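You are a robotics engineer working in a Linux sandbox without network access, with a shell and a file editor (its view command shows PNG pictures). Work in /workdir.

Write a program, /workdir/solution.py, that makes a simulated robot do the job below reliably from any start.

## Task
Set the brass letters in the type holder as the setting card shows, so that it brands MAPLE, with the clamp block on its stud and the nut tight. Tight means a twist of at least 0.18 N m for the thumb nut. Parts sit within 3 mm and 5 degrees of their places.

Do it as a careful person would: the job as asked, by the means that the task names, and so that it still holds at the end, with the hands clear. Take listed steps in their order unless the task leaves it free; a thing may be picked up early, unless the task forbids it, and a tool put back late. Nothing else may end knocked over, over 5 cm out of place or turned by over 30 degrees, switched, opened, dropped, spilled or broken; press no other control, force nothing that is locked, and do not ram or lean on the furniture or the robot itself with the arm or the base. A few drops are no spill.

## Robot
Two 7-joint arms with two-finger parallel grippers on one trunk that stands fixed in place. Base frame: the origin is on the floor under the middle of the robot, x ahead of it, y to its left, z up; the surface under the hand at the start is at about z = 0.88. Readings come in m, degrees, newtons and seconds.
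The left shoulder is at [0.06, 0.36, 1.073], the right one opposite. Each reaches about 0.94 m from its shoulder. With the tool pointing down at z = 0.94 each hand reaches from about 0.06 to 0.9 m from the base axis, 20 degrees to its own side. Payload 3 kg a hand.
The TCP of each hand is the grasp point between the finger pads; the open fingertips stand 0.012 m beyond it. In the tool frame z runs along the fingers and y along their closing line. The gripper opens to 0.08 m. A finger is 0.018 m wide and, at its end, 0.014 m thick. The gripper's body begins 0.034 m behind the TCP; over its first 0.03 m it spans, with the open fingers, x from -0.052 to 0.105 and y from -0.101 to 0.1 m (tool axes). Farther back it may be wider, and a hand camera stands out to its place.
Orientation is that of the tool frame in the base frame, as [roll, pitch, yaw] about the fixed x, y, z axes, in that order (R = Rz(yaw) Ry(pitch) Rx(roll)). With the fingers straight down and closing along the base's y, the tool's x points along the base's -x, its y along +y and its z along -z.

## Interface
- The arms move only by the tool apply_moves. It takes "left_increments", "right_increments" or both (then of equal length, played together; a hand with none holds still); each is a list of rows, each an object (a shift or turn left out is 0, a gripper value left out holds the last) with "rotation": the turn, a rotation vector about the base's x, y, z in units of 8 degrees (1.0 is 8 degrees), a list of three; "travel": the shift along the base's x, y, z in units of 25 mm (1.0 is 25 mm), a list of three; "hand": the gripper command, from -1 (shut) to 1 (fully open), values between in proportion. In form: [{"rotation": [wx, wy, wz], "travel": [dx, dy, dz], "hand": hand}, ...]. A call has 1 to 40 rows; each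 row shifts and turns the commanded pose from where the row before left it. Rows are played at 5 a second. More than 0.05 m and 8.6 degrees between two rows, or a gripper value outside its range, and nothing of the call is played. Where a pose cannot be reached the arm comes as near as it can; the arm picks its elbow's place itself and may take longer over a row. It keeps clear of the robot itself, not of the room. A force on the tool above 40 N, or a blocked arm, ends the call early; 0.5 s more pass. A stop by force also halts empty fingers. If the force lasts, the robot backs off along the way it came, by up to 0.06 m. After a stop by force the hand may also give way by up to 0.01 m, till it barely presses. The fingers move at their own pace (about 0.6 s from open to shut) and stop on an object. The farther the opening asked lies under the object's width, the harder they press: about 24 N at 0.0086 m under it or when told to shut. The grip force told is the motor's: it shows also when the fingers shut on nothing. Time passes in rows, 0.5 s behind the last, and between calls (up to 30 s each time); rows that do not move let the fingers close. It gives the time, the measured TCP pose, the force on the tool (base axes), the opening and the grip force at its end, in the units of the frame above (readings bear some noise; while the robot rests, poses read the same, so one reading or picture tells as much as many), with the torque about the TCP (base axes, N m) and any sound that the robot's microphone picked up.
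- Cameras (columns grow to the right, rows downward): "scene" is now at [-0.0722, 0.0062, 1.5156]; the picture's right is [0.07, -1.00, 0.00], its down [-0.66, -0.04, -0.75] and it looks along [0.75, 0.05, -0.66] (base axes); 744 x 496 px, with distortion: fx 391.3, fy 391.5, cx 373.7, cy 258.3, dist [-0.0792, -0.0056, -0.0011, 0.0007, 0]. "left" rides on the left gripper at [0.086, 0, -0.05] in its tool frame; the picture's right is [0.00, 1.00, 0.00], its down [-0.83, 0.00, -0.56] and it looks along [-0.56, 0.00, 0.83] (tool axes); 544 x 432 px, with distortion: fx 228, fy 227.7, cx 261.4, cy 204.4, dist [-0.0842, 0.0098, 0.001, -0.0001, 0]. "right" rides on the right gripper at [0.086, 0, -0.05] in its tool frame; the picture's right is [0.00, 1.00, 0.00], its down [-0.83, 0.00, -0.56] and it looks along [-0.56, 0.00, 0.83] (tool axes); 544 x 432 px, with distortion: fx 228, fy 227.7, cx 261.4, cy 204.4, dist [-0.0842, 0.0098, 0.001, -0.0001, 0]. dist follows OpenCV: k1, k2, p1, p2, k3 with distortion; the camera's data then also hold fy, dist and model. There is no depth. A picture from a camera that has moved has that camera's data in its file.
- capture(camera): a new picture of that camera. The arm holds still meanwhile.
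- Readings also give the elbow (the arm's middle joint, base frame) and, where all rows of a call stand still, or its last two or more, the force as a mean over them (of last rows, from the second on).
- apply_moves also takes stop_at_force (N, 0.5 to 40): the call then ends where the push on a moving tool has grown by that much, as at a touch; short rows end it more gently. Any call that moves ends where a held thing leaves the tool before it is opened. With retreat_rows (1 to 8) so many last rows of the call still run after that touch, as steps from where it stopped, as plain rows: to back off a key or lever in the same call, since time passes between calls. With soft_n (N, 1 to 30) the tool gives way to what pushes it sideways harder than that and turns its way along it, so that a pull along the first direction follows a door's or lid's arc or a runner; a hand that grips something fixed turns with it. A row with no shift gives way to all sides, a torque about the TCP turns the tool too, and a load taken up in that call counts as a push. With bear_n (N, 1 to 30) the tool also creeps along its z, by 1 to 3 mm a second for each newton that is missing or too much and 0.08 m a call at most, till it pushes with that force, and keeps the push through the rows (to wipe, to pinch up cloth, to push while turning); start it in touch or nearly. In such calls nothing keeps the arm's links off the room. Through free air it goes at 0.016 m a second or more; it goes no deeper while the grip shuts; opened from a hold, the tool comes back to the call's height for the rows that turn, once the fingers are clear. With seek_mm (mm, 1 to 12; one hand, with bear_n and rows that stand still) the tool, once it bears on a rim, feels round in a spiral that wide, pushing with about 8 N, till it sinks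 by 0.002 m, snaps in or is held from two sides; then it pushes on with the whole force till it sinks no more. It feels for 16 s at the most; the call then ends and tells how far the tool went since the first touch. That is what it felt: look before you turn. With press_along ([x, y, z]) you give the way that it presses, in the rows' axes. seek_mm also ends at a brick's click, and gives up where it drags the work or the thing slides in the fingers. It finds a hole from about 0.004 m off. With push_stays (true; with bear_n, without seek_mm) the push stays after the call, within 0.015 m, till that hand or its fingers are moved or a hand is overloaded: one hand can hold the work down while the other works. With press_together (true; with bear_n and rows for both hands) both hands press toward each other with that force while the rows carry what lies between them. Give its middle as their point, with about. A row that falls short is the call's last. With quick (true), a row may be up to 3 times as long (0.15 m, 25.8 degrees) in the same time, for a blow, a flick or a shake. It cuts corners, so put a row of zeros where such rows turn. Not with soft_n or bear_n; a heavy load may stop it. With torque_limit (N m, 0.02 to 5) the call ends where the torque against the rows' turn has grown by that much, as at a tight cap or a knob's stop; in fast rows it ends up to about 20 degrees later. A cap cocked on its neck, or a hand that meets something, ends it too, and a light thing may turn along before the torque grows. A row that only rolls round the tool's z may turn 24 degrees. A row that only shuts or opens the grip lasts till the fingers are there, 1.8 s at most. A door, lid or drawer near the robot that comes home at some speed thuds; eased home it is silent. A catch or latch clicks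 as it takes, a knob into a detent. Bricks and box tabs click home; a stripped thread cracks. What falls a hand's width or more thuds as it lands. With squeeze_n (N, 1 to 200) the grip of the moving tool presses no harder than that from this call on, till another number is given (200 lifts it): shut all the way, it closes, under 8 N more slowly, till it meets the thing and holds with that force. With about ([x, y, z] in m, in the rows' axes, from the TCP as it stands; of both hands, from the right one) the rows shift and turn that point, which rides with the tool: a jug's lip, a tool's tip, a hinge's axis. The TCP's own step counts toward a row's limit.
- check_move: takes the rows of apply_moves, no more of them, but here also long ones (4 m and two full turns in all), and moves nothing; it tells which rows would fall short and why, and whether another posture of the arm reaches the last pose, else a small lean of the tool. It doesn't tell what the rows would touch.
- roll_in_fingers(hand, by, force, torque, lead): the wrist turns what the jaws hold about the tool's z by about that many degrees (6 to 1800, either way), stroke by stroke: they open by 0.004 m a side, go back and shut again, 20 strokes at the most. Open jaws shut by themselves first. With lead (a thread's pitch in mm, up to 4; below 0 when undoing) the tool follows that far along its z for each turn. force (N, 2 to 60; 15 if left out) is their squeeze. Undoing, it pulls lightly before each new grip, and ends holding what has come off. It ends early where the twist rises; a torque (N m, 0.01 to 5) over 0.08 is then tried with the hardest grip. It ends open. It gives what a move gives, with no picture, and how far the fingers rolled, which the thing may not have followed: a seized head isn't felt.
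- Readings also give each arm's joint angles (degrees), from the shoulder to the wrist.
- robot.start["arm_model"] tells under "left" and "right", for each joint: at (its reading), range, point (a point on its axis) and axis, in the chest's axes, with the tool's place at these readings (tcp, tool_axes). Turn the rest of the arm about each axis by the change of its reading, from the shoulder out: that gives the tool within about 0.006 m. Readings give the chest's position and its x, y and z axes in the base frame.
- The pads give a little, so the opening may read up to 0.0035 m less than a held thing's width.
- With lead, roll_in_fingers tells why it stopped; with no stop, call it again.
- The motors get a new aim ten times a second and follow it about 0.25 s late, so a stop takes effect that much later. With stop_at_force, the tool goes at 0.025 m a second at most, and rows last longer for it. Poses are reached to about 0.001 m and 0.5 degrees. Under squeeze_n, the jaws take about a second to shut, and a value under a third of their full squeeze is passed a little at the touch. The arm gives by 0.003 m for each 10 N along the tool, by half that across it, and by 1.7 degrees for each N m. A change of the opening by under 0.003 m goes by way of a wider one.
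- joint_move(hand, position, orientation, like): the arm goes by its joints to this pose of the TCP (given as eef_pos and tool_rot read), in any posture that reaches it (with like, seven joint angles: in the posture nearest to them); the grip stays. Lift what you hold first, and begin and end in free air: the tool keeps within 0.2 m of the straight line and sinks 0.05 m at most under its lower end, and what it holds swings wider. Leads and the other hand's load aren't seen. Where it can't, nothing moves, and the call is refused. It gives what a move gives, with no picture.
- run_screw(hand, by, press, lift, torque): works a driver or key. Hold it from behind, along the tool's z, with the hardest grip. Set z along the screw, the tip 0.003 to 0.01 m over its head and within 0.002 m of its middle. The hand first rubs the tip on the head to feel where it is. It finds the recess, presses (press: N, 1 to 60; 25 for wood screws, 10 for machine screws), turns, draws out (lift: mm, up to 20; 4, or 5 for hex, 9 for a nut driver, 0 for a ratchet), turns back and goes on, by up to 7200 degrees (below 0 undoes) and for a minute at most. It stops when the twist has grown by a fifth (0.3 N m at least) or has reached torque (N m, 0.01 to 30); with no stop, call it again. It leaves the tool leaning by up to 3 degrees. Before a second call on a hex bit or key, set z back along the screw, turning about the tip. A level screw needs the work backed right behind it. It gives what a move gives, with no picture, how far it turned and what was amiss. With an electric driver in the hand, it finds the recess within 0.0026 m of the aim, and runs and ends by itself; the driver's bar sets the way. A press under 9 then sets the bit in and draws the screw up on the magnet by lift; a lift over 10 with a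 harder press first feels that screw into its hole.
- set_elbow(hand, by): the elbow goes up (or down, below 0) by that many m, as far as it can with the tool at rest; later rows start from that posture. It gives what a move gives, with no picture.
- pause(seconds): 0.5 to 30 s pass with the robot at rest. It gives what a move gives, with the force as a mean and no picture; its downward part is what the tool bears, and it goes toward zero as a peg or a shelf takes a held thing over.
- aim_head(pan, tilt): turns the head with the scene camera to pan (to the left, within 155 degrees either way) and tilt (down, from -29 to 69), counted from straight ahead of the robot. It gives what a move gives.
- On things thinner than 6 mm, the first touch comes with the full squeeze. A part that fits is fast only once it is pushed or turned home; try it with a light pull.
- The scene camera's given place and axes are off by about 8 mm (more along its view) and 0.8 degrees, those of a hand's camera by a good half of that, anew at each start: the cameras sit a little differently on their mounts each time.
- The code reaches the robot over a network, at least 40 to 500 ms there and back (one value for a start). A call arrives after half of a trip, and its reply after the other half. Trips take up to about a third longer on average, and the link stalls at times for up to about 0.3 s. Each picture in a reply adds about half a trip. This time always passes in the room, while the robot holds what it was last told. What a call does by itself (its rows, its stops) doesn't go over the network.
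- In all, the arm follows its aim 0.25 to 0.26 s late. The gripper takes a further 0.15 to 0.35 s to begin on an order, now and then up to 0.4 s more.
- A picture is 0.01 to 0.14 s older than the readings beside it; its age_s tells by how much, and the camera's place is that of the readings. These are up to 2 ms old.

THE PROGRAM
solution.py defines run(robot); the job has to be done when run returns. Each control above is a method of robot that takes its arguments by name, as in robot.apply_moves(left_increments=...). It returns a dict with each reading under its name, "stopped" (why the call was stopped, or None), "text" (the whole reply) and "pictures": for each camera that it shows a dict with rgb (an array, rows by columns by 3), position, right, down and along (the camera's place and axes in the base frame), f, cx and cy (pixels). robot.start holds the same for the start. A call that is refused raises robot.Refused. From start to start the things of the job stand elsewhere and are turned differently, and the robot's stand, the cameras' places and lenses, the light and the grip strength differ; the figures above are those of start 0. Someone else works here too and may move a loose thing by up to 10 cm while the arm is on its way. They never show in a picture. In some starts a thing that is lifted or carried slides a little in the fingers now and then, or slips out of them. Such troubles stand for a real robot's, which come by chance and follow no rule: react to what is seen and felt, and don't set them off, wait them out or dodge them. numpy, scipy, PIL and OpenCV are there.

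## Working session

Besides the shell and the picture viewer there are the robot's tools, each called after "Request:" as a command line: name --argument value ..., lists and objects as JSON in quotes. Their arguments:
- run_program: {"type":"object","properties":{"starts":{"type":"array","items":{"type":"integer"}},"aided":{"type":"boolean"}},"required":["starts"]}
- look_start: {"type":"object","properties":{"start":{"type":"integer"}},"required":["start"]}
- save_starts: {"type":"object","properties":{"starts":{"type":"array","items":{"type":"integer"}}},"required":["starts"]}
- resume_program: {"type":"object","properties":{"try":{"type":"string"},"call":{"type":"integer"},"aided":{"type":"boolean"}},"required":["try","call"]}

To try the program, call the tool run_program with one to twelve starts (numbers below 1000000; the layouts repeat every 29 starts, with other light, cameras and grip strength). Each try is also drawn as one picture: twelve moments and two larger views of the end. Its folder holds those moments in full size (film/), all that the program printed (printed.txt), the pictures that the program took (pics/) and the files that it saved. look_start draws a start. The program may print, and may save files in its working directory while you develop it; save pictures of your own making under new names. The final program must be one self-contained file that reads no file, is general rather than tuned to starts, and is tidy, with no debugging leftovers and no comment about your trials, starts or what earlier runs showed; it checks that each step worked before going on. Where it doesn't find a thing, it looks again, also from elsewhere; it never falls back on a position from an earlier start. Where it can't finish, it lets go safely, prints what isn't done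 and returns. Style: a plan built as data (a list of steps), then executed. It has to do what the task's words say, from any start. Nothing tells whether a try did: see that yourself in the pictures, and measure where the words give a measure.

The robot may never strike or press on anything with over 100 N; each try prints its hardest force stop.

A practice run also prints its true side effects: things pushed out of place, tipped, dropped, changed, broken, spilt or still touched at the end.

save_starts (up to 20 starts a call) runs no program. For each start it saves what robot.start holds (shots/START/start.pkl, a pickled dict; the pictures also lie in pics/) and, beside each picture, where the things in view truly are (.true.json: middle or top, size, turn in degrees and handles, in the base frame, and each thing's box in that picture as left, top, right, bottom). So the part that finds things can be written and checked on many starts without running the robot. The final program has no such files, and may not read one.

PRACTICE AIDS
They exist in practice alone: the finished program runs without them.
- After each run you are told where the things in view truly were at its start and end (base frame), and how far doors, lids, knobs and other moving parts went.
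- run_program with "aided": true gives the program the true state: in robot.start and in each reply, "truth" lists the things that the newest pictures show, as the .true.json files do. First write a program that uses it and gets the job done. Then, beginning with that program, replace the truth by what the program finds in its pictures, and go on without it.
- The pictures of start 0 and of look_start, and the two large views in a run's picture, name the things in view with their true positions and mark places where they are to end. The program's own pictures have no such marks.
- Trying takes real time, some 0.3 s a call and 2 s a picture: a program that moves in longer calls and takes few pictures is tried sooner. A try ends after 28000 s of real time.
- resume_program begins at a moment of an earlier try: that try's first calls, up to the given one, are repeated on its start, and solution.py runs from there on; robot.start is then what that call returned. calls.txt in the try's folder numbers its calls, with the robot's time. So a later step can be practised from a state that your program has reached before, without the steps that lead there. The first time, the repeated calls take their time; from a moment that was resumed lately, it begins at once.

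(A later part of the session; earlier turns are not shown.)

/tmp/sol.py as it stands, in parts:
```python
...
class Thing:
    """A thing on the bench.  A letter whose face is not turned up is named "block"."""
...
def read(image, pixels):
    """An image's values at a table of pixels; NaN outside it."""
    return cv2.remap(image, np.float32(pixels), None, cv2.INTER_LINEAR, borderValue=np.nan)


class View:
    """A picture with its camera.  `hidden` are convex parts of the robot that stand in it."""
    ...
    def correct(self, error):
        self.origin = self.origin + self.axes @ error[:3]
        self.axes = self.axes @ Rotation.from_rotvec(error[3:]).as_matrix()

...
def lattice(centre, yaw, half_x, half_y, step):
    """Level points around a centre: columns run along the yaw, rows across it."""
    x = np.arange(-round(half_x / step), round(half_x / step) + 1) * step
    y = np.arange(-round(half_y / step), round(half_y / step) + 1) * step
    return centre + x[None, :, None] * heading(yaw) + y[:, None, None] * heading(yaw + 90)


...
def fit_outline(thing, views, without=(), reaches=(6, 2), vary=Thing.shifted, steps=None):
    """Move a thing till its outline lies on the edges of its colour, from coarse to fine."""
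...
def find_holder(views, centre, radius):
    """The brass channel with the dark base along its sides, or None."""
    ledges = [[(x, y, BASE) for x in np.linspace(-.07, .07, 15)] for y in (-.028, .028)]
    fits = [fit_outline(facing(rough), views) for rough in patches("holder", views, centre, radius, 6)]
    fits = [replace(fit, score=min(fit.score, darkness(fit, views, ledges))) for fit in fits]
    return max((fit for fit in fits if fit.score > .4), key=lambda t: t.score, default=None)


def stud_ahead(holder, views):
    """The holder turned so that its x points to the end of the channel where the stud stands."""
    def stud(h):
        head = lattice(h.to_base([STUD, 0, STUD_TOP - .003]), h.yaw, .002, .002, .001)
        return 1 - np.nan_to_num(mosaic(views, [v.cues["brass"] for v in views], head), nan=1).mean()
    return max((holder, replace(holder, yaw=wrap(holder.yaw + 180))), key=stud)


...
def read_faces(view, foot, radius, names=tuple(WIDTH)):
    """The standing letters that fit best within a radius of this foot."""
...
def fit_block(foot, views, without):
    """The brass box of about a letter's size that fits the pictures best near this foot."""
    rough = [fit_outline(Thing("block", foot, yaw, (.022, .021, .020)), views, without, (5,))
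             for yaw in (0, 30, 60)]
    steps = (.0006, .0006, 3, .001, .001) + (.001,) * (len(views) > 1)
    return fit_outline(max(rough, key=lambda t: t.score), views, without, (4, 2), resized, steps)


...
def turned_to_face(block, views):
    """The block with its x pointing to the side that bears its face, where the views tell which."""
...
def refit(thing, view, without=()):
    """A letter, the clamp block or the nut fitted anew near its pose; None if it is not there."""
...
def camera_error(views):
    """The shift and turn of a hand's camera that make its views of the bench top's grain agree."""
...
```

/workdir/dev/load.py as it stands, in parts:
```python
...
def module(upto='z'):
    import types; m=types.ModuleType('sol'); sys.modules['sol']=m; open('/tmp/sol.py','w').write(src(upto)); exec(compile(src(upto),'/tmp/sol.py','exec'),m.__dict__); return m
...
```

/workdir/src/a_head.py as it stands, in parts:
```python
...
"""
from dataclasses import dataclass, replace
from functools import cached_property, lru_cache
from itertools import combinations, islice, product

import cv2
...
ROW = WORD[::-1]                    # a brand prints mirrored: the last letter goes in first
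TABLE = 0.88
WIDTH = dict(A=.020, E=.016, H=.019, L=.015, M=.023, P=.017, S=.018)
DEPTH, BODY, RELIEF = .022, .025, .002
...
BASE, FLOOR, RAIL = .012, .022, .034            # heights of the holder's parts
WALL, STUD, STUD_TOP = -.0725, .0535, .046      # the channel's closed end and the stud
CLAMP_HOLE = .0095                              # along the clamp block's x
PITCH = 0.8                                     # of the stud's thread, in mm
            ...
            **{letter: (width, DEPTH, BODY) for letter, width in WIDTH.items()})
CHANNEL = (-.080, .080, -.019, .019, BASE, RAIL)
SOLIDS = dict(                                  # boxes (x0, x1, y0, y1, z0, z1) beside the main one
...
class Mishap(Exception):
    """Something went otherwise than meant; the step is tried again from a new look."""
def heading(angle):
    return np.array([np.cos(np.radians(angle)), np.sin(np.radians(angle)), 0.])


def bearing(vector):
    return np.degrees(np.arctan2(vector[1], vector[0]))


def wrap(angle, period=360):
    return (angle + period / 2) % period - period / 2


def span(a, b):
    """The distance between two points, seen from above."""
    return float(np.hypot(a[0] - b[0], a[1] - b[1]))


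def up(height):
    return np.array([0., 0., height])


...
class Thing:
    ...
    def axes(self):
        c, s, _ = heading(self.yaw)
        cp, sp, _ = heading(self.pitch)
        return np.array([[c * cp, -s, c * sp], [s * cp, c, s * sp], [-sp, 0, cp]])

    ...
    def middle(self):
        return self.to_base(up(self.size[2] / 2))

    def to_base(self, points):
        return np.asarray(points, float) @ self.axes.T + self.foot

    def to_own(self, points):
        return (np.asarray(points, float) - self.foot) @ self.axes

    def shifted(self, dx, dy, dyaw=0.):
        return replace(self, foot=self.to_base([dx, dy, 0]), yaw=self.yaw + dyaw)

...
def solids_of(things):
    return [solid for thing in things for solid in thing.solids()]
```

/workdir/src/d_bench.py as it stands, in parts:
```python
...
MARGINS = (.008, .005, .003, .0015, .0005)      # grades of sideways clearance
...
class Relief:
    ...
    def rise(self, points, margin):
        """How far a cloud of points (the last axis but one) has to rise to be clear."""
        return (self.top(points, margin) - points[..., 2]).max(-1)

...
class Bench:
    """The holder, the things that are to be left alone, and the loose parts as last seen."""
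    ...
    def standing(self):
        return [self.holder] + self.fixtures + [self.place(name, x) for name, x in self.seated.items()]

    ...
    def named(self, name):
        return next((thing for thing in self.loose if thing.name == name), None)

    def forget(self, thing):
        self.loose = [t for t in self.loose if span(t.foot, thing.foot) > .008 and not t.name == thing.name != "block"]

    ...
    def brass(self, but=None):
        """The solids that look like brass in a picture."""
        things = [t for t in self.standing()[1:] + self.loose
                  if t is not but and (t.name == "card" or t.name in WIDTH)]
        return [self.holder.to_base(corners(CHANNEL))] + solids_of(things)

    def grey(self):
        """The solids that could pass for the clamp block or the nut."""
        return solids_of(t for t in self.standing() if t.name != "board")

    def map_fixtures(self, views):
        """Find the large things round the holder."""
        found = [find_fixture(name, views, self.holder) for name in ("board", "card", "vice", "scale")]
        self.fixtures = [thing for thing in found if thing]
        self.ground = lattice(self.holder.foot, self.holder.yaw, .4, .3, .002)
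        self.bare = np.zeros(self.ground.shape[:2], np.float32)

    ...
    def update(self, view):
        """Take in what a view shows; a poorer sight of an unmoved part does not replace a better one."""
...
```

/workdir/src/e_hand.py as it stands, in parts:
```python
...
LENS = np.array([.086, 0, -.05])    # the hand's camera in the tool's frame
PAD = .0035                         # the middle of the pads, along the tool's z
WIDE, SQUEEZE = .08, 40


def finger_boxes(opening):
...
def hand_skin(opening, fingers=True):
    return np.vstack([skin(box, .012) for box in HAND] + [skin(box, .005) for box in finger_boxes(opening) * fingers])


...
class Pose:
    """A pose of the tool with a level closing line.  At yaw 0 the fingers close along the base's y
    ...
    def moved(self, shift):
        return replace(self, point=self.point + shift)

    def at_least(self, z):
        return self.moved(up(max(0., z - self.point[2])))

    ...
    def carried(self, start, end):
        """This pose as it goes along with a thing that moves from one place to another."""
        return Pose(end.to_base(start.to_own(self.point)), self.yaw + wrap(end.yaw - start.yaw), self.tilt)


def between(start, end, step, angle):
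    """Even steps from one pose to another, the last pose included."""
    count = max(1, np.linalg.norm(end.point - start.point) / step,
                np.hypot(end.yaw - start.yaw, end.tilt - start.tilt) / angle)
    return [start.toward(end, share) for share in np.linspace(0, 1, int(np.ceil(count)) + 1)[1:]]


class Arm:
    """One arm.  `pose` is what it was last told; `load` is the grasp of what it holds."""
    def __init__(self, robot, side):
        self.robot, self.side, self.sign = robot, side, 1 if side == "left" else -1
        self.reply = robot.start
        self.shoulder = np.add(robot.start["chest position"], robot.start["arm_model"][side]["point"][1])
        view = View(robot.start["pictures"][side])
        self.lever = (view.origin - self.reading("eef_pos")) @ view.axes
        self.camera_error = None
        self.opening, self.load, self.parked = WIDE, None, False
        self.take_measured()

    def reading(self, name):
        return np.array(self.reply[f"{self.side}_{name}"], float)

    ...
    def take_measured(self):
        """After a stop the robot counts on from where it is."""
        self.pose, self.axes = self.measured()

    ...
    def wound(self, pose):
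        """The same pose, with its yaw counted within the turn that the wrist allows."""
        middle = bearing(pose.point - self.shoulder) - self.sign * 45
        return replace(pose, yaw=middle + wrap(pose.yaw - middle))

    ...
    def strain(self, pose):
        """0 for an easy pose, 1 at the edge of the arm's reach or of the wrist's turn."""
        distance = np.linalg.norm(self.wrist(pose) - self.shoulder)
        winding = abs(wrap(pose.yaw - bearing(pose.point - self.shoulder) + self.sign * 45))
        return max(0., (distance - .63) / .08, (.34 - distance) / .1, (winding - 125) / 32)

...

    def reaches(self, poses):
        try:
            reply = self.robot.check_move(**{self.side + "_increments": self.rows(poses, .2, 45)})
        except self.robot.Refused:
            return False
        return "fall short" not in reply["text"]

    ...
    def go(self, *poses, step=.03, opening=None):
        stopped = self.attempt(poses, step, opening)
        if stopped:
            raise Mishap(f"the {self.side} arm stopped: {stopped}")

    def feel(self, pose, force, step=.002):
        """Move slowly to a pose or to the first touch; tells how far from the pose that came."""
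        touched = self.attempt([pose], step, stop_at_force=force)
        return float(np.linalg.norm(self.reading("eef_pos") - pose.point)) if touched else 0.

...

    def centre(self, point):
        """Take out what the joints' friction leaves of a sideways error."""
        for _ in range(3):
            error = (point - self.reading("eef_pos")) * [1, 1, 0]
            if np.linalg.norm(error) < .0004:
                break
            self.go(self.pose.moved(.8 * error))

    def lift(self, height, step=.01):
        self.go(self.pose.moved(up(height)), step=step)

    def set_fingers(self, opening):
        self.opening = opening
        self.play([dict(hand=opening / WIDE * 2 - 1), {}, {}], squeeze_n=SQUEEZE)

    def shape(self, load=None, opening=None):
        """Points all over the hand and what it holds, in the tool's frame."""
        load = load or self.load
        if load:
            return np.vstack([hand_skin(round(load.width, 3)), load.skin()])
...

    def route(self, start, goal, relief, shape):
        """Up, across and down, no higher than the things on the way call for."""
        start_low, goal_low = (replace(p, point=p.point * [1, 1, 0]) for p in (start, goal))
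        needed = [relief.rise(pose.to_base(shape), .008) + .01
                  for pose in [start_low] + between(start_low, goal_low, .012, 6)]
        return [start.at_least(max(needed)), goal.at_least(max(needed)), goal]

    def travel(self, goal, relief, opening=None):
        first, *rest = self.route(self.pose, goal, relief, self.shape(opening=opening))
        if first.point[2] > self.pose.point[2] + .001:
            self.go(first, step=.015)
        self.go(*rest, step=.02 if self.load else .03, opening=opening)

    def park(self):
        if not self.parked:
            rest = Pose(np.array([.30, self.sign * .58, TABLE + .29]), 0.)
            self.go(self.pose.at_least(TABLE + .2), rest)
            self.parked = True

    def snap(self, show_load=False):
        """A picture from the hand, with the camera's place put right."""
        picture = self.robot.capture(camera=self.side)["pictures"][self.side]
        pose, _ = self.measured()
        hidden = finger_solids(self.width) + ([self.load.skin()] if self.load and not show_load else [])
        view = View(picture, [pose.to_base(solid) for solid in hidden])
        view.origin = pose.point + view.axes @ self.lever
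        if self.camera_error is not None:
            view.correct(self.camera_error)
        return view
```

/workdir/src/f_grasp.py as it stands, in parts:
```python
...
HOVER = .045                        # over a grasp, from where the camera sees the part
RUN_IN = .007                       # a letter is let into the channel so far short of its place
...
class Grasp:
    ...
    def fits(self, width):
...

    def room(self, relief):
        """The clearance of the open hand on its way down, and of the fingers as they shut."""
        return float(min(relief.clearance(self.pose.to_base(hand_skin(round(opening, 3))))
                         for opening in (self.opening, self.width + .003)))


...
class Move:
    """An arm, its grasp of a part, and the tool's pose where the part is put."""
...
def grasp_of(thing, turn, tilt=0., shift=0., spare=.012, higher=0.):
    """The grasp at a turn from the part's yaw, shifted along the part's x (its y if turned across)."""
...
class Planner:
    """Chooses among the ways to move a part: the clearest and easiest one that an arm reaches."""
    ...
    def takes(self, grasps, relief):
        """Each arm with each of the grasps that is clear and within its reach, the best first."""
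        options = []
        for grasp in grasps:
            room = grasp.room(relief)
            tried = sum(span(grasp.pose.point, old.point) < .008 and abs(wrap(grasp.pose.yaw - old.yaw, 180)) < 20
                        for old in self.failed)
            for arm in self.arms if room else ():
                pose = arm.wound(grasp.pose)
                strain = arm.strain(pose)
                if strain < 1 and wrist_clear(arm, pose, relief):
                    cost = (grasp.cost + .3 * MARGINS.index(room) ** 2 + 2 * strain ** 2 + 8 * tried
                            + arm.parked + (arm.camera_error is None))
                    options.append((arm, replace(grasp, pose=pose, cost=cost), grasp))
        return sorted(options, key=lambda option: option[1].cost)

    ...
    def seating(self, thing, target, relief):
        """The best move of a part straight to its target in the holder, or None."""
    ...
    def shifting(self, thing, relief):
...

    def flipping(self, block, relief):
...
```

View /workdir/v/a.png

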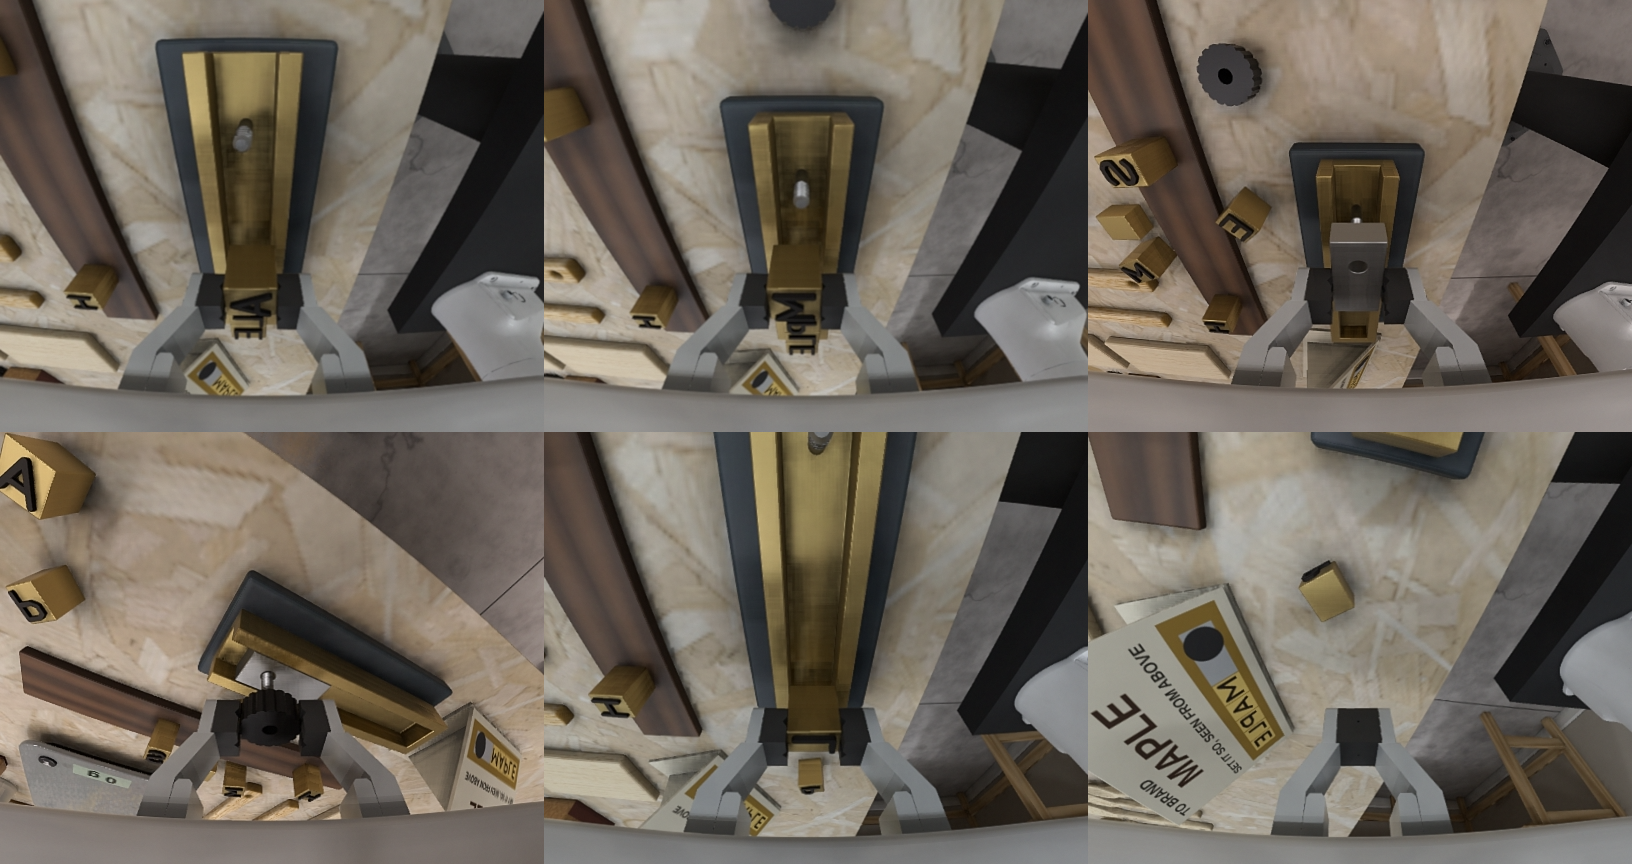

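```bash
cd /workdir && python - <<'E'
import re
p='src/e_hand.py'; s=open(p).read()
s=s.replace('''def between(start, end, step, angle):''','''def viewpoint(point, yaw, ahead, height, tilt):
    """The pose that puts the hand's camera so high over the bench and that far short of a point."""
    pose = Pose(np.r_[point[:2], TABLE + height] - ahead * heading(yaw), yaw, tilt)
    return pose.moved(-pose.axes @ LENS)


def between(start, end, step, angle):''')
s=s.replace('''        self.camera_error = None
        self.opening,''','''        self.camera_error, self.other = np.zeros(6), None
        self.opening,''')
s=s.replace('''    def reaches(self, poses):
        try:''','''    def reaches(self, poses):
        self.other.park()
        try:''')
s=s.replace('''        first, *rest = self.route(self.pose, goal, relief, self.shape(opening=opening))
''','''        self.other.park()
        first, *rest = self.route(self.pose, goal, relief, self.shape(opening=opening))
''')
s=s.replace('''                  for pose in [start_low] + between(start_low, goal_low, .012, 6)]
''','''                  for pose in [start_low] + between(start_low, goal_low, .012, 6)] + [TABLE + HIGH * self.parked]
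''')
s=s.replace('''self.go(self.pose.at_least(TABLE + .2), rest)''','''self.go(self.pose.at_least(TABLE + HIGH), rest)''')
s=s.replace('''WIDE, SQUEEZE = .08, 40
''','''WIDE, SQUEEZE = .08, 40
HIGH = .2                           # over everything that stands at the front of the bench
''')
s=s.replace('''        if self.camera_error is not None:
            view.correct(self.camera_error)
''','''        view.correct(self.camera_error)
''')
open(p,'w').write(s)
p='src/f_grasp.py'; s=open(p).read()
s=s.replace('''                    cost = (grasp.cost + .3 * MARGINS.index(room) ** 2 + 2 * strain ** 2 + 8 * tried
                            + arm.parked + (arm.camera_error is None))
''','''                    cost = grasp.cost + .3 * MARGINS.index(room) ** 2 + 2 * strain ** 2 + 8 * tried + arm.parked
''')
open(p,'w').write(s)
p='src/a_head.py'; s=open(p).read()
s=s.replace('''CHANNEL = (''','''HOME = dict({letter: WALL + sum(map(WIDTH.get, ROW[:index])) + WIDTH[letter] / 2
             for index, letter in enumerate(ROW)}, clamp=STUD - CLAMP_HOLE, nut=STUD)      # along the holder's x
CHANNEL = (''')
open(p,'w').write(s)
E
cat > src/g_job.py <<'E'

# ---------------------------------------------------------------- the job

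HEAD_AIMS = ((0, 45), (30, 45), (-30, 45), (0, 60), (60, 45), (-60, 45))
SEARCH = [(x, y) for y in (.05, .15, -.03) for x in (0, .17, -.17)] + [(.3, .08), (-.3, .08), (.1, .25), (-.1, .25)]
TIGHT, TWIST = .18, .27             # N m: what the nut needs, and what it is given


class Job:
    """The steps of the work, and what they have found and done so far."""

    def __init__(self, robot):
        self.robot = robot
        self.arms = left, right = [Arm(robot, "left"), Arm(robot, "right")]
        left.other, right.other = right, left
        self.bench = self.planner = None
        self.last_seen = {}
        self.tight = False

    # Looking.

    def look(self, point, yaws=None, ahead=.035, height=.15, arms=None):
        """A picture of a point from the handiest of these yaws; None where no arm gets there."""
        relief, options = self.bench.relief(), []
        for arm, tilt in product(arms or self.planner.arms, (0, -15)):
            outward = bearing(point - arm.shoulder)
            for rank, yaw in enumerate(yaws or (outward, outward - arm.sign * 60)):
                pose = arm.wound(viewpoint(point, yaw, ahead, height, tilt))
                pose = pose.at_least(pose.point[2] + relief.rise(pose.to_base(arm.shape()), .008) + .012)
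                if arm.strain(pose) < 1:
                    options.append((2 * arm.strain(pose) ** 2 + .3 * rank + arm.parked - tilt / 50, arm, pose))
        for _, arm, pose in sorted(options, key=lambda option: option[0])[:4]:
            if arm.reaches([pose]):
                arm.travel(pose, relief)
                return arm.snap()
        return None

    def take_in(self, view):
        if view:
            self.bench.update(view)
            self.last_seen.update({thing.name: thing.foot for thing in self.bench.loose})

    def holder_from_head(self):
        for pan, tilt in HEAD_AIMS:
            view = View(self.robot.capture(camera="scene")["pictures"]["scene"])
            holder = find_holder([view], np.array([.55, 0, 0]), .75)
            if holder:
                return holder
            self.robot.aim_head(pan=pan, tilt=tilt)
        raise Mishap("the type holder is not to be seen")

    def calibrate(self, arm):
        """Views round the holder, from which the arm's camera is put right; none if it is out of reach."""
        holder, views = self.bench.holder, []
        near, side = (holder.to_base([-arm.sign * x, y, 0]) for x, y in ((.04, 0), (.1, .04)))
        outward = bearing(near - arm.shoulder)
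        arm.camera_error = np.zeros(6)
        for point, yaws, ahead, height in ((side, [holder.yaw + 90, outward], .07, .27),
                                           (near, [outward + arm.sign * 70], .035, .17),
                                           (near, [holder.yaw + 90, outward], .1, .2),
                                           (near, [outward - arm.sign * 80], .035, .17)):
            views.append(self.look(point, yaws, ahead, height, [arm]))
            if not views[-1]:
                return []
        arm.camera_error = camera_error(views)
        for view in views:
            view.correct(arm.camera_error)
        return views

    def survey(self):
        """Find the holder, what stands round it, and the loose parts."""
        for arm in self.arms:
            arm.park()
        self.bench = Bench(self.holder_from_head())
        views = {arm: self.calibrate(arm) for arm in self.arms}
        arms, views = [arm for arm in views if views[arm]], sum(views.values(), [])
        holder = arms and find_holder(views, self.bench.holder.foot, .15)
        if not holder:
            raise Mishap("the hands' cameras do not find the type holder")
        self.bench = Bench(stud_ahead(holder, views))
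        self.bench.map_fixtures(views)
        for view in views:
            self.take_in(view)
        self.planner = Planner(self.bench, arms)

    def look_at_holder(self, x):
        """Look across the channel at that x, and bring the holder's pose up to date."""
        for height in (.16, .24):
            holder = self.bench.holder
            view = self.look(holder.to_base([x, 0, 0]), [holder.yaw + 90, holder.yaw - 90], .03, height)
            if view and self.bench.follow_holder(view):
                return view
        for y in (0, .08):
            view = self.look(holder.to_base([0, y, 0]), None, .07, .27)
            found = view and find_holder([view], holder.foot, .15)
            if found:
                self.bench.holder = found.shifted(0, 0, 180 * (abs(wrap(found.yaw - holder.yaw)) > 90))
                break
        raise Mishap("the type holder is not where it was")

    def examine(self, block):
        """Look at a block from above and from all round, to learn where its face is."""
        def there():
            return next((t for t in self.bench.loose if span(t.foot, block.foot) < .014 and t.name == "block"), None)

        self.take_in(self.look(block.foot))
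        block = there()
        if block:
            views = [self.look(block.foot, [block.yaw + turn + aside for aside in (0, 25, -25)], .075, .125)
                     for turn in (0, 90, 180, 270)]
            views = [view for view in views if view]
            letter = max((t for view in views for t in read_faces(view, block.foot, .009)),
                         key=lambda t: t.score, default=None)
            self.bench.forget(block)
            if letter and letter.score > .85:
                self.bench.loose.append(letter)
            elif views:
                block = turned_to_face(fit_block(block.foot, views, self.bench.brass()), views)
                self.bench.loose.append(block)
                return block if block.face else None
        return None

    def locate(self, name):
        """The loose part of that name or, for a letter, a lying block that may be it."""
        bench, examined = self.bench, []
        places = [self.last_seen[name]] * (name in self.last_seen)
        places += [bench.holder.to_base([x, y, 0]) for x, y in SEARCH]
        while not bench.named(name):
            blocks = [t for t in bench.loose if t.name == "block" and name in WIDTH
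                      and (t.face or all(span(t.foot, foot) > .014 for foot in examined))]
            if blocks:
                block = min(blocks, key=lambda t: (not t.face, t.foot[2] > TABLE + .001, t.sight))
                examined.append(block.foot)
                block = block if block.face else self.examine(block)
                if block:
                    return block
            elif places:
                self.take_in(self.look(places.pop(0), height=.19))
            else:
                raise Mishap(f"the {name} is not to be found")
        return bench.named(name)

    # Handling.

    def choose(self, thing, target):
        """The move that seats a part or, failing that, one that brings it nearer to being seated."""
        bench, planner = self.bench, self.planner
        for wary in (True, False):
            relief = bench.relief(thing, wary)
            move = planner.flipping(thing, relief) if thing.face else planner.seating(thing, target, relief)
            move = move or planner.shifting(thing, relief)
            if move:
                return move
        for other in sorted(bench.loose, key=lambda t: span(t.foot, thing.foot))[1:]:
            if span(other.foot, thing.foot) < .07 and (other.name in HOME or other.face):
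                move = planner.shifting(other, bench.relief(other))
                if move:
                    return move
        raise Mishap(f"no hand can get at the {thing.name}")

    def confirm(self, thing, view):
        """A part as it is seen from just over it."""
        bench = self.bench
        if thing.name == "block":
            fit = fit_outline(thing, [view], bench.brass(), (4, 2))
            if fit.score > .4 and span(fit.foot, thing.foot) < .004:
                return thing
            bench.forget(thing)
            self.take_in(view)
        else:
            self.take_in(view)
            seen = bench.named(thing.name)
            if not seen or seen is thing:
                rival = any(span(t.foot, thing.foot) < .008 and t.name not in (thing.name, "block") for t in bench.loose)
                seen = not rival and refit(thing, view, bench.grey() * (thing.name not in WIDTH))
                bench.forget(thing)
                bench.loose += [seen] * bool(seen)
            if seen and thing.name == "nut":
                seen.yaw = thing.yaw
            if seen and span(seen.foot, thing.foot) < .008 and abs(wrap(seen.yaw - thing.yaw)) < 12:
                return seen
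        raise Mishap(f"the {thing.name} is not where it was")

    def pick(self, move):
        bench, arm, grasp = self.bench, move.arm, move.grasp
        arm.travel(grasp.pose.moved(up(HOVER)), bench.relief(), grasp.opening)
        thing = self.confirm(grasp.thing, arm.snap())
        grasp = replace(grasp, thing=thing, pose=grasp.pose.carried(grasp.thing, thing))
        if not grasp.room(bench.relief(thing, wary=False)):
            raise Mishap(f"there is no room for the fingers at the {thing.name}")
        clear = bench.relief(wary=False).rise(grasp.pose.to_base(hand_skin(0)), .003)
        arm.go(grasp.pose.moved(up(min(HOVER, clear + .004))))
        arm.centre(grasp.pose.point)
        if arm.feel(replace(arm.pose, point=np.r_[arm.pose.point[:2], grasp.pose.point[2]]), 4, .003) > .003:
            self.planner.failed.append(grasp.pose)
            bench.forget(thing)
            raise Mishap(f"the fingers met something on their way down to the {thing.name}")
        arm.set_fingers(0)
        bench.forget(thing)
        if not grasp.fits(arm.width):
            raise Mishap(f"the fingers did not get hold of the {thing.name}")
        arm.load = grasp.centred(arm.reading("eef_pos"))
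        arm.lift(.02)

    def release(self, arm):
        opening, arm.load = arm.load.opening, None
        arm.set_fingers(opening)
        arm.lift(.03)

    def put_down(self, move):
        arm = move.arm
        arm.travel(move.place.moved(up(.012)), self.bench.relief())
        arm.feel(move.place.moved(up(-.003)), 3, .0015)
        self.release(arm)
        self.bench.loose.append(replace(move.result, face=False))
        self.take_in(self.look(move.result.foot))

    def fetch(self, name):
        """Get a part into a hand so that it can be seated, standing it up or moving it first if need be."""
        for _ in range(8):
            move = self.choose(self.locate(name), self.bench.place(name, HOME[name]))
            self.pick(move)
            if not move.result:
                return move
            self.put_down(move)
        raise Mishap(f"the {name} does not get ready to be set")

    def bring_over(self, move, x, height):
        """Carry the held part to a height over its place at that x; gives the tool's pose with it seated."""
        bench, arm, thing = self.bench, move.arm, move.arm.load.thing
        arm.travel(move.place.moved(up(height + .025)), bench.relief())
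        if not bench.follow_holder(arm.snap()):
            raise Mishap("the type holder is not where it was")
        target = bench.place(thing.name, x)
        if thing.name == "nut":
            target.yaw = thing.yaw + move.place.yaw - arm.load.pose.yaw
        place = arm.wound(arm.load.pose.carried(thing, target))
        arm.go(place.moved(up(height)), step=.01)
        arm.centre(place.point)
        return place

    def lower(self, arm, z, slack, force, radius):
        """Let the held part down to the tool's level z, feeling round where it bears on a rim."""
        for seek in (False, True, True):
            if seek:
                arm.seek(force, radius)
            arm.feel(arm.pose.moved(up(z - arm.pose.point[2])), 4)
            if arm.reading("eef_pos")[2] < z + slack:
                return
        raise Mishap(f"the {arm.load.thing.name} does not go in")

    def check_row(self):
        """Read the letters in the holder; those from the first one out of place on count as loose again."""
        bench = self.bench
        view = self.look_at_holder(np.mean(list(bench.seated.values())))
        seen = {name: refit(bench.place(name, x), view) for name, x in bench.seated.items()}
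        bench.seated = {}
        for name, letter in seen.items():
            x, y, _ = bench.holder.to_own(letter.foot) if letter else (1, 1, 1)
            if (abs(x - HOME[name]) < .002 and abs(y) < .002 and abs(wrap(letter.yaw - bench.holder.yaw)) < 5
                    and ROW.index(name) == len(bench.seated)):
                bench.seated[name] = x
            elif letter:
                bench.loose.append(letter)
        if len(bench.seated) < len(seen):
            raise Mishap(f"the {ROW[len(bench.seated)]} does not sit right")

    def set_letter(self, name):
        move = self.fetch(name)
        arm = move.arm
        place = self.bring_over(move, HOME[name] + RUN_IN, RAIL - FLOOR + .004)
        self.lower(arm, place.point[2] - .001, .006, 8, 4)
        arm.lift(.0005)
        along = self.bench.holder.axes[:, 0]
        for force in (2.5, 5):
            to_go = (arm.pose.point - place.point) @ along + RUN_IN + .0015
            if arm.feel(arm.pose.moved(-to_go * along), force, .0006) < .003:
                break
        self.release(arm)
        self.bench.seated[name] = HOME[name]
        self.check_row()

    def set_clamp(self):
        move = self.fetch("clamp")
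        place = self.bring_over(move, HOME["clamp"], BODY + RELIEF + .003)
        self.lower(move.arm, place.point[2] + .007, .003, 6, 4)
        self.release(move.arm)
        self.bench.seated["clamp"] = HOME["clamp"]

    def set_nut(self):
        move = self.fetch("nut")
        arm = move.arm
        place = self.bring_over(move, STUD, STUD_TOP - RAIL + .005)
        self.lower(arm, place.point[2] + .004, .005, 5, 3)
        arm.roll(360)
        self.bench.seated["nut"] = STUD
        arm.lift(.03)

    def tighten(self):
        bench = self.bench
        nut = bench.place("nut", STUD)
        arm = min(self.planner.arms, key=lambda a: a.parked)
        pose = arm.wound(grasp_of(nut, 0, higher=.002).pose)
        pose.yaw = bearing(pose.point - arm.shoulder)
        arm.travel(pose.moved(up(.006)), bench.relief(), .038)
        for _ in range(8):
            arm.centre(nut.foot)
            if arm.roll(720):
                self.tight = True
                break
            arm.go(replace(pose, point=np.r_[nut.foot[:2], arm.pose.point[2]]))
        arm.lift(.04)

    def recover(self):
        """Put down what a hand still holds, open the fingers and rise."""
        for arm in self.arms:
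            load = arm.load
            if load and load.fits(arm.width):
                arm.lift(.03)
                self.put_down(Move(arm, load, load.pose, 0, load.thing))
            elif not arm.parked:
                if load:
                    self.last_seen[load.thing.name] = arm.pose.point
                arm.load = None
                arm.set_fingers(max(arm.width + .008, .03))
                arm.lift(.03)

    def withdraw(self):
        for arm in self.arms:
            arm.park()


# ---------------------------------------------------------------- the plan

@dataclass(frozen=True)
class Step:
    aim: str
    do: callable
    done: callable
    tries: int = 8


def seated(name):
    return lambda job: name in job.bench.seated


PLAN = [Step("find the holder and the parts", Job.survey, lambda job: job.planner, 3),
        *(Step(f"set the letter {letter}", partial(Job.set_letter, name=letter), seated(letter)) for letter in ROW),
        Step("put the clamp block on its stud", Job.set_clamp, seated("clamp")),
        Step("start the nut on the stud", Job.set_nut, seated("nut")),
        Step("tighten the nut", Job.tighten, lambda job: job.tight, 4)]


def attempt(robot, action, *arguments):
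    """Whether an action went through; says what stood in its way if not."""
    try:
        action(*arguments)
    except (Mishap, robot.Refused) as trouble:
        print(f"Hitch: {trouble}.")
        return False
    return True


def run(robot):
    job, tries = Job(robot), Counter()
    while steps := list(dropwhile(lambda step: step.done(job), PLAN)):
        tries[steps[0]] += 1
        if tries[steps[0]] > steps[0].tries:
            break
        if not attempt(robot, steps[0].do, job):
            any(attempt(robot, job.recover) for _ in range(3))
    attempt(robot, job.withdraw)
    print("Not done: " + "; ".join(step.aim for step in steps) + "." if steps else "Done.")
E
python - <<'E'
p='/workdir/src/a_head.py'; s=open(p).read()
s=s.replace('''from dataclasses import dataclass, replace
from functools import cached_property, lru_cache
from itertools import combinations, islice, product
''','''from collections import Counter
from dataclasses import dataclass, replace
from functools import cached_property, lru_cache, partial
from itertools import combinations, dropwhile, islice, product
''')
open(p,'w').write(s)
p='/workdir/src/d_bench.py'; s=open(p).read()
s=s.replace('''    def map_fixtures(self, views):''','''    def follow_holder(self, view):
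        """Fit the holder anew near its pose; tells whether it is there."""
        fit = fit_outline(self.holder, [view], solids_of(self.standing()[1 + len(self.fixtures):] + self.loose))
        if fit.score > .45:
            self.holder = fit
        return fit.score > .45

    def map_fixtures(self, views):''')
open(p,'w').write(s)
p='/workdir/src/f_grasp.py'; s=open(p).read()
s=s.replace('''    def room(self, relief):''','''    def centred(self, point):
        """The grasp as it is with the tool at that point: the fingers draw the part to their middle."""
        pose = replace(self.pose, point=point)
        closing = pose.axes[:, 1]
        thing = replace(self.thing, foot=self.thing.foot + closing * ((point - self.pose.point) @ closing))
        return replace(self, pose=pose, thing=thing)

    def room(self, relief):''')
open(p,'w').write(s)
p='/workdir/src/e_hand.py'; s=open(p).read()
s=s.replace('''    def centre(self, point):''','''    def roll(self, angle, torque):
        """Screw down the nut between the fingers, which end open; tells whether the twist was reached."""
        self.load = None
        self.reply = self.robot.roll_in_fingers(hand=self.side, by=angle, force=SQUEEZE, torque=torque, lead=PITCH)
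        self.take_measured()
        self.opening = self.width
        return "torque asked for" in (self.reply["stopped"] or "")

    def centre(self, point):''')
open(p,'w').write(s)
p='/workdir/src/g_job.py'; s=open(p).read()
s=s.replace("arm.roll(360)","arm.roll(360, TWIST)").replace("arm.roll(720)","arm.roll(720, TWIST)")
open(p,'w').write(s)
E
python -c "
import sys; sys.path.insert(0,'dev')
from load import *
S=module(); print(S.HOME)
d=pickle.load(open('shots/0/start.pkl','rb')); print(d.keys()); print(d['arm_model']['left'].keys(), d['arm_model']['left']['point'])
"; cat runs/009_start11/calls.txt | tail -12 | cut -c1-200
```

```text
{'E': -0.0645, 'L': -0.048999999999999995, 'P': -0.032999999999999995, 'A': -0.014499999999999994, 'M': 0.00700000000000001, 'clamp': 0.044, 'nut': 0.0535}
dict_keys(['stopped', 'text', 'clock', 'left_eef_pos', 'left_tool_rot', 'left_contact_force', 'left_moment', 'left_gripper_width', 'left_grasp_force', 'left_joint angles', 'left_elbow', 'right_eef_pos', 'right_tool_rot', 'right_contact_force', 'right_moment', 'right_gripper_width', 'right_grasp_force', 'right_joint angles', 'right_elbow', 'chest position', 'chest axes', 'head pan, tilt', 'pictures', 'arm_model'])
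dict_keys(['at', 'range', 'point', 'axis', 'slides', 'tcp', 'tool_axes']) [[0.06, 0.36, 0.0], [0.06, 0.36, 0.0], [-0.0072, 0.3631, 0.3088], [0.0729, 0.3534, 0.3263], [0.4612, 0.3071, 0.362], [0.4612, 0.3071, 0.362], [0.5486, 0.2969, 0.255]]
35 135.9 s roll_in_fingers
36 136.2 s capture
37 206.3 s roll_in_fingers
38 206.5 s capture
39 274.1 s roll_in_fingers
40 274.4 s capture
41 342.6 s roll_in_fingers
42 342.9 s capture
43 411.0 s roll_in_fingers
44 411.2 s capture
45 452.1 s roll_in_fingers
46 452.5 s capture
```

```bash
cd /workdir && cat > dev/wrap.py <<'E'


# ================= practice wrapper (not part of the final program)
import pickle as _pk, time as _tm, traceback as _tb
_run = run
class _Rec:
    def __init__(s, r):
        s.r = r; s.Refused = r.Refused; s.start = {k: v for k, v in r.start.items() if k != 'truth'}
        s.f = open('rec.pkl', 'wb'); _pk.dump(r.start, s.f); s.t = open('trace.txt', 'w'); s.clock = 0; s.n = 0; s.truth = {}; s.see(r.start)
        s.first = dict(s.truth)
    def see(s, reply):
        for t in reply.get('truth') or []: s.truth[t['name']] = t
    def log(s, *a): print(f'{s.n:3d} {s.clock:4.0f}', *a, file=s.t, flush=True)
    def __getattr__(s, name):
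        def call(**kw):
            s.n += 1
            try: reply = getattr(s.r, name)(**kw)
            except s.Refused as e:
                _pk.dump((name, kw, str(e)), s.f); s.log(name, 'REFUSED', e); raise
            _pk.dump((name, kw, reply), s.f); s.f.flush(); s.clock = reply.get('clock', s.clock); s.see(reply)
            h = kw.get('hand') or kw.get('camera') or ('left' if 'left_increments' in kw else 'right')
            o = {k: v for k, v in kw.items() if 'increments' not in k and k not in ('hand', 'camera')}
            if name == 'check_move': s.log('   check', h, reply['text'][:150].replace('\n', ' '))
            elif name == 'capture': s.log('   capture', h)
            else:
                extra = [l for l in reply['text'].split('\n') if l.startswith(('fingers rolled', 'the ' + h, 'sound', 'heard'))]
                s.log('   ', name[:5], h[0], len(kw.get(h + '_increments', [])), o or '', reply[h + '_eef_pos'], reply[h + '_tool_rot'], 'F', reply[h + '_contact_force'], 'M', reply[h + '_moment'][2],
                      'w', reply[h + '_gripper_width'], reply[h + '_grasp_force'], (reply['stopped'] or '')[:90], reply.get('sound') or '', *extra)
            return {k: v for k, v in reply.items() if k != 'truth'}
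        return call
def _short(a):
    if isinstance(a, Thing): return f'{a.name}{np.round(a.foot, 4).tolist()} {a.yaw:.1f} s{a.score:.2f}/{a.sight:.2f}' + (f' {np.round(np.array(a.size)*1000,1)} face={a.face}' if a.name == 'block' else '')
    if isinstance(a, Pose): return f'P{np.round(a.point, 4).tolist()} {a.yaw:.0f} {a.tilt:.0f}'
    if isinstance(a, Move): return f'<{a.arm.side} {_short(a.grasp.thing)} {_short(a.grasp.pose)} o{a.grasp.opening:.3f} -> {_short(a.place)} c{a.cost:.1f} {"shift" if a.result else "seat"}>'
    if isinstance(a, np.ndarray): return str(np.round(a, 4).tolist())
    if isinstance(a, (list, tuple)): return '[' + ', '.join(map(_short, a)) + ']'
    if isinstance(a, (Arm, View)): return getattr(a, 'side', 'view')
    if isinstance(a, float): return f'{a:.4f}'
    return str(a)[:60]
def _trace(rec, cls, names):
    for name in names.split():
        if hasattr(cls, name):
            def f(self, *a, _g=getattr(cls, name), _n=name, **k):
                rec.log('>', _n, *map(_short, a)); rec.owner = self if cls is Job else getattr(rec, 'owner', None)
                try: r = _g(self, *a, **k)
                except Mishap as e: rec.log('!', _n, e); raise
                if _n == 'take_in': r2 = self.bench.loose
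                elif _n == 'follow_holder': r2 = self.holder
                elif _n == 'check_row': r2 = [f'{n}{(x-HOME[n])*1000:.1f}' for n, x in self.bench.seated.items()]
                elif _n == 'map_fixtures': r2 = [self.holder] + self.fixtures
                elif _n == 'calibrate': r2 = a[0].camera_error
                else: r2 = r
                if r2 is not None: rec.log('<', _n, _short(r2))
                return r
            setattr(cls, name, f)
def run(robot):
    rec = _Rec(robot); t0 = _tm.process_time()
    _trace(rec, Job, 'calibrate take_in examine locate choose confirm put_down bring_over in_hand check_row recover look_at_holder')
    _trace(rec, Bench, 'follow_holder map_fixtures')
    try: _run(rec)
    except Exception: print(_tb.format_exc()[-900:])
    print(f'calls {rec.n} clock {rec.clock:.0f} cpu {_tm.process_time()-t0:.0f}')
E
cat > mk.sh <<'E'
#!/bin/sh
cd /workdir; cat src/*.py > solution.py; [ "$1" = final ] || cat dev/wrap.py >> solution.py; python -c "import ast;ast.parse(open('solution.py').read())"; wc -l solution.py
E
chmod +x mk.sh; ./mk.sh
cat > /tmp/t8.py <<'E'
import sys; sys.path.insert(0,'/workdir/dev')
from load import *
import json
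S=module(); exec(open('/workdir/dev/wrap.py').read(),S.__dict__)
class R:
    Refused=ValueError
    def check_move(s,**k): return dict(text='ok')
for s in map(int,sys.argv[1:]):
    r=R(); r.start=pickle.load(open(f'shots/{s}/start.pkl','rb')); T={t['name']:t for f in glob.glob(f'shots/{s}/pics/*.true.json') for t in json.load(open(f))['things']}
    job=S.Job(r)
    for a in job.arms: a.parked=True
    mk=lambda n,k:S.Thing(n,np.array([*T[k]['centre'][:2],T[k]['foot_top_z'][0]]),T[k]['yaw'])
    h=mk('holder','type holder'); B=job.bench=S.Bench(h); B.map_fixtures([]) if 0 else None
    B.fixtures=[mk('board','type board')]+([mk('card','setting card')] if 'setting card' in T else [])
    vj=T.get('vice jaw'); u=h.to_own(np.array(vj['centre']))[0] if vj else .32
    B.fixtures.append(S.Thing('vice',h.to_base([u,h.to_own(np.array(vj['centre']))[1]+.055 if vj else -.01,0]),h.yaw))
    B.ground=S.lattice(h.foot,h.yaw,.4,.3,.002); v=h.to_own(B.ground)[...,1]; B.bare=np.float32((v>-.085)&(v<.2))
    N={'clamp':'clamp block','nut':'thumb nut',**{c:f'letter {c.lower()} type' for c in 'AEHLMPS'}}
    for n,k in N.items():
        if k not in T: print('missing',k); continue
        t=mk(n,k)
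        if T[k]['tilt']:
            z=T[k]['foot_top_z'][1]-T[k]['foot_top_z'][0]; t=S.Thing('block',t.foot,t.yaw+(90 if abs(z-.022)<.0005 else 0),(.025,S.WIDTH[n] if abs(z-.022)<.0005 else .022,z),face=True); t.true=n
        B.loose.append(t)
    job.planner=S.Planner(B,job.arms); out=[]; t0=time.time()
    for n in list(S.ROW)+['clamp','nut']:
        for i in range(5):
            t=B.named(n) or next((x for x in B.loose if getattr(x,'true',0)==n),None)
            if t is None: break
            try: m=job.choose(t,B.place(n,S.HOME[n]))
            except S.Mishap as e: out.append(f'{n}:FAIL'); break
            B.forget(m.grasp.thing)
            out.append(f"{n if m.grasp.thing is t else '*'+m.grasp.thing.name}:{m.arm.side[0]}{m.cost:.1f}"+(f'(t{m.grasp.pose.tilt:.0f}>{m.place.tilt:.0f})' if m.result else ''))
            if not m.result: B.seated[n]=S.HOME[n]; break
            res=m.result
            if res.name=='block' and not res.face: res=S.Thing(n,res.foot,res.yaw+(90 if abs(res.size[0]-.022)<.0005 else 0))
            elif res.name=='block': res.true=m.grasp.thing.true
            B.loose.append(res)
    print(s,' '.join(out),round(time.time()-t0,1),flush=True)
E
export OMP_NUM_THREADS=1; (python /tmp/t8.py 0 1 2 3 4 5 6 7 8 9 > /tmp/o1 2>&1 & python /tmp/t8.py 10 11 12 13 14 15 16 17 18 19 > /tmp/o2 2>&1; wait); cat /tmp/o1 /tmp/o2
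```

```text
1620 solution.py
0 E:l2.3 L:r3.6 P:l1.1 A:l1.0 M:l2.6(t15>15) M:l1.6 clamp:l2.6(t-15>-15) clamp:r1.3 nut:l1.0 2.6
1 E:r2.9 L:r2.8 P:r1.2 A:r1.5(t15>15) A:r1.2 M:r1.1 clamp:r1.5(t0>0) clamp:r1.2(t0>0) clamp:r2.7 nut:r1.0 5.6
2 E:r12.1(t-15>57) E:r1.5(t15>15) E:r1.7 L:l1.3 P:l6.3 A:l1.9 M:r1.5 clamp:l3.3(t-15>-15) clamp:r1.3 nut:r1.4 1.9
3 E:r1.5 L:r1.4(t0>0) L:r1.3(t0>0) L:r3.5 P:l1.2 A:l1.5 M:l3.4(t0>0) M:l1.5 clamp:r3.0 nut:r1.0 2.7
4 E:r2.7(t28>28) E:r11.6(t-25>55) E:r2.4(t-15>-15) E:r1.4 L:l2.7(t15>15) L:r1.1(t0>0) L:r3.8 P:l3.8 A:r1.5 M:r2.8(t-25>55) M:r1.7 clamp:r1.5(t15>15) clamp:r1.5 nut:l1.2 7.7
missing letter s type
5 E:l1.1 L:l4.5 P:r2.4(t15>15) P:r1.5 A:r3.2 M:r1.2 clamp:l1.2 nut:l1.0 3.4
6 E:r1.3 L:l2.7 P:l1.5 A:r1.2 M:r1.4 clamp:l6.5 nut:l2.1 0.4
7 E:l1.1(t0>0) E:l2.1 L:l1.7(t15>15) L:r1.3 P:l1.2(t0>0) P:l1.1 A:l1.3 M:r1.2 clamp:l1.2 nut:r1.0 3.0
8 E:l4.1(t0>0) E:l1.2 L:r3.0 P:l2.2 A:r2.9(t15>15) A:r3.5 M:r1.6 clamp:r1.3 nut:r1.0 3.1
9 E:l1.3(t0>0) E:l1.8(t0>0) E:r1.4 L:r7.2(t-15>57) L:l1.8 P:l1.5 A:l1.0 M:r2.2(t-15>-15) M:l1.5 clamp:l6.4(t-15>-15) clamp:l1.1 nut:l1.0 6.0
10 E:l2.1(t-15>-15) E:l1.4 L:l1.2 P:l1.6 A:l1.0 M:l1.3 clamp:l2.5 nut:l1.1 1.4
11 E:r1.3 *M:r3.4(t28>28) L:r5.0(t-15>-15) L:r12.3(t-25>55) L:l1.4 P:r2.8(t28>28) P:r1.2 A:l1.5(t0>0) A:l1.3(t0>0) A:l1.2(t0>0) A:l1.3(t0>0) A:l1.2(t0>0) M:r2.3(t0>0) M:r1.8 clamp:r2.4 nut:r1.0 10.3
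12 E:r1.1(t0>0) E:r1.1(t0>0) E:r1.1(t0>0) E:r1.1(t0>0) E:r1.1(t0>0) L:l1.2 P:r1.5 A:l1.5 M:r1.1(t0>0) M:l1.3 clamp:l1.7(t0>0) clamp:l1.8 nut:l1.1 7.2
13 E:r1.8 L:r4.3 P:r1.4 A:r1.6(t15>15) A:r1.3 M:l1.0 clamp:r3.1 nut:r1.0 1.2
14 E:l1.9 L:l1.3 P:r2.1 A:l1.4 M:l3.1 clamp:r2.3(t28>28) clamp:l1.3 nut:l1.1 1.3
15 E:l1.6(t0>0) E:l2.4 L:l1.1 P:l1.3(t0>0) P:l1.3 *M:r2.1(t0>0) A:r4.8(t-15>57) A:r1.7 M:r1.1(t0>0) M:r1.1(t0>0) M:r1.1(t0>0) M:r1.1(t0>0) M:r1.1(t0>0) clamp:l1.2 nut:l1.1 7.9
Traceback (most recent call last):
  File "/tmp/t8.py", line 14, in <module>
    B.fixtures=[mk('board','type board')]+([mk('card','setting card')] if 'setting card' in T else [])
                ~~^^^^^^^^^^^^^^^^^^^^^^
  File "/tmp/t8.py", line 12, in <lambda>
    mk=lambda n,k:S.Thing(n,np.array([*T[k]['centre'][:2],T[k]['foot_top_z'][0]]),T[k]['yaw'])
                                       ~^^^
KeyError: 'type board'
```

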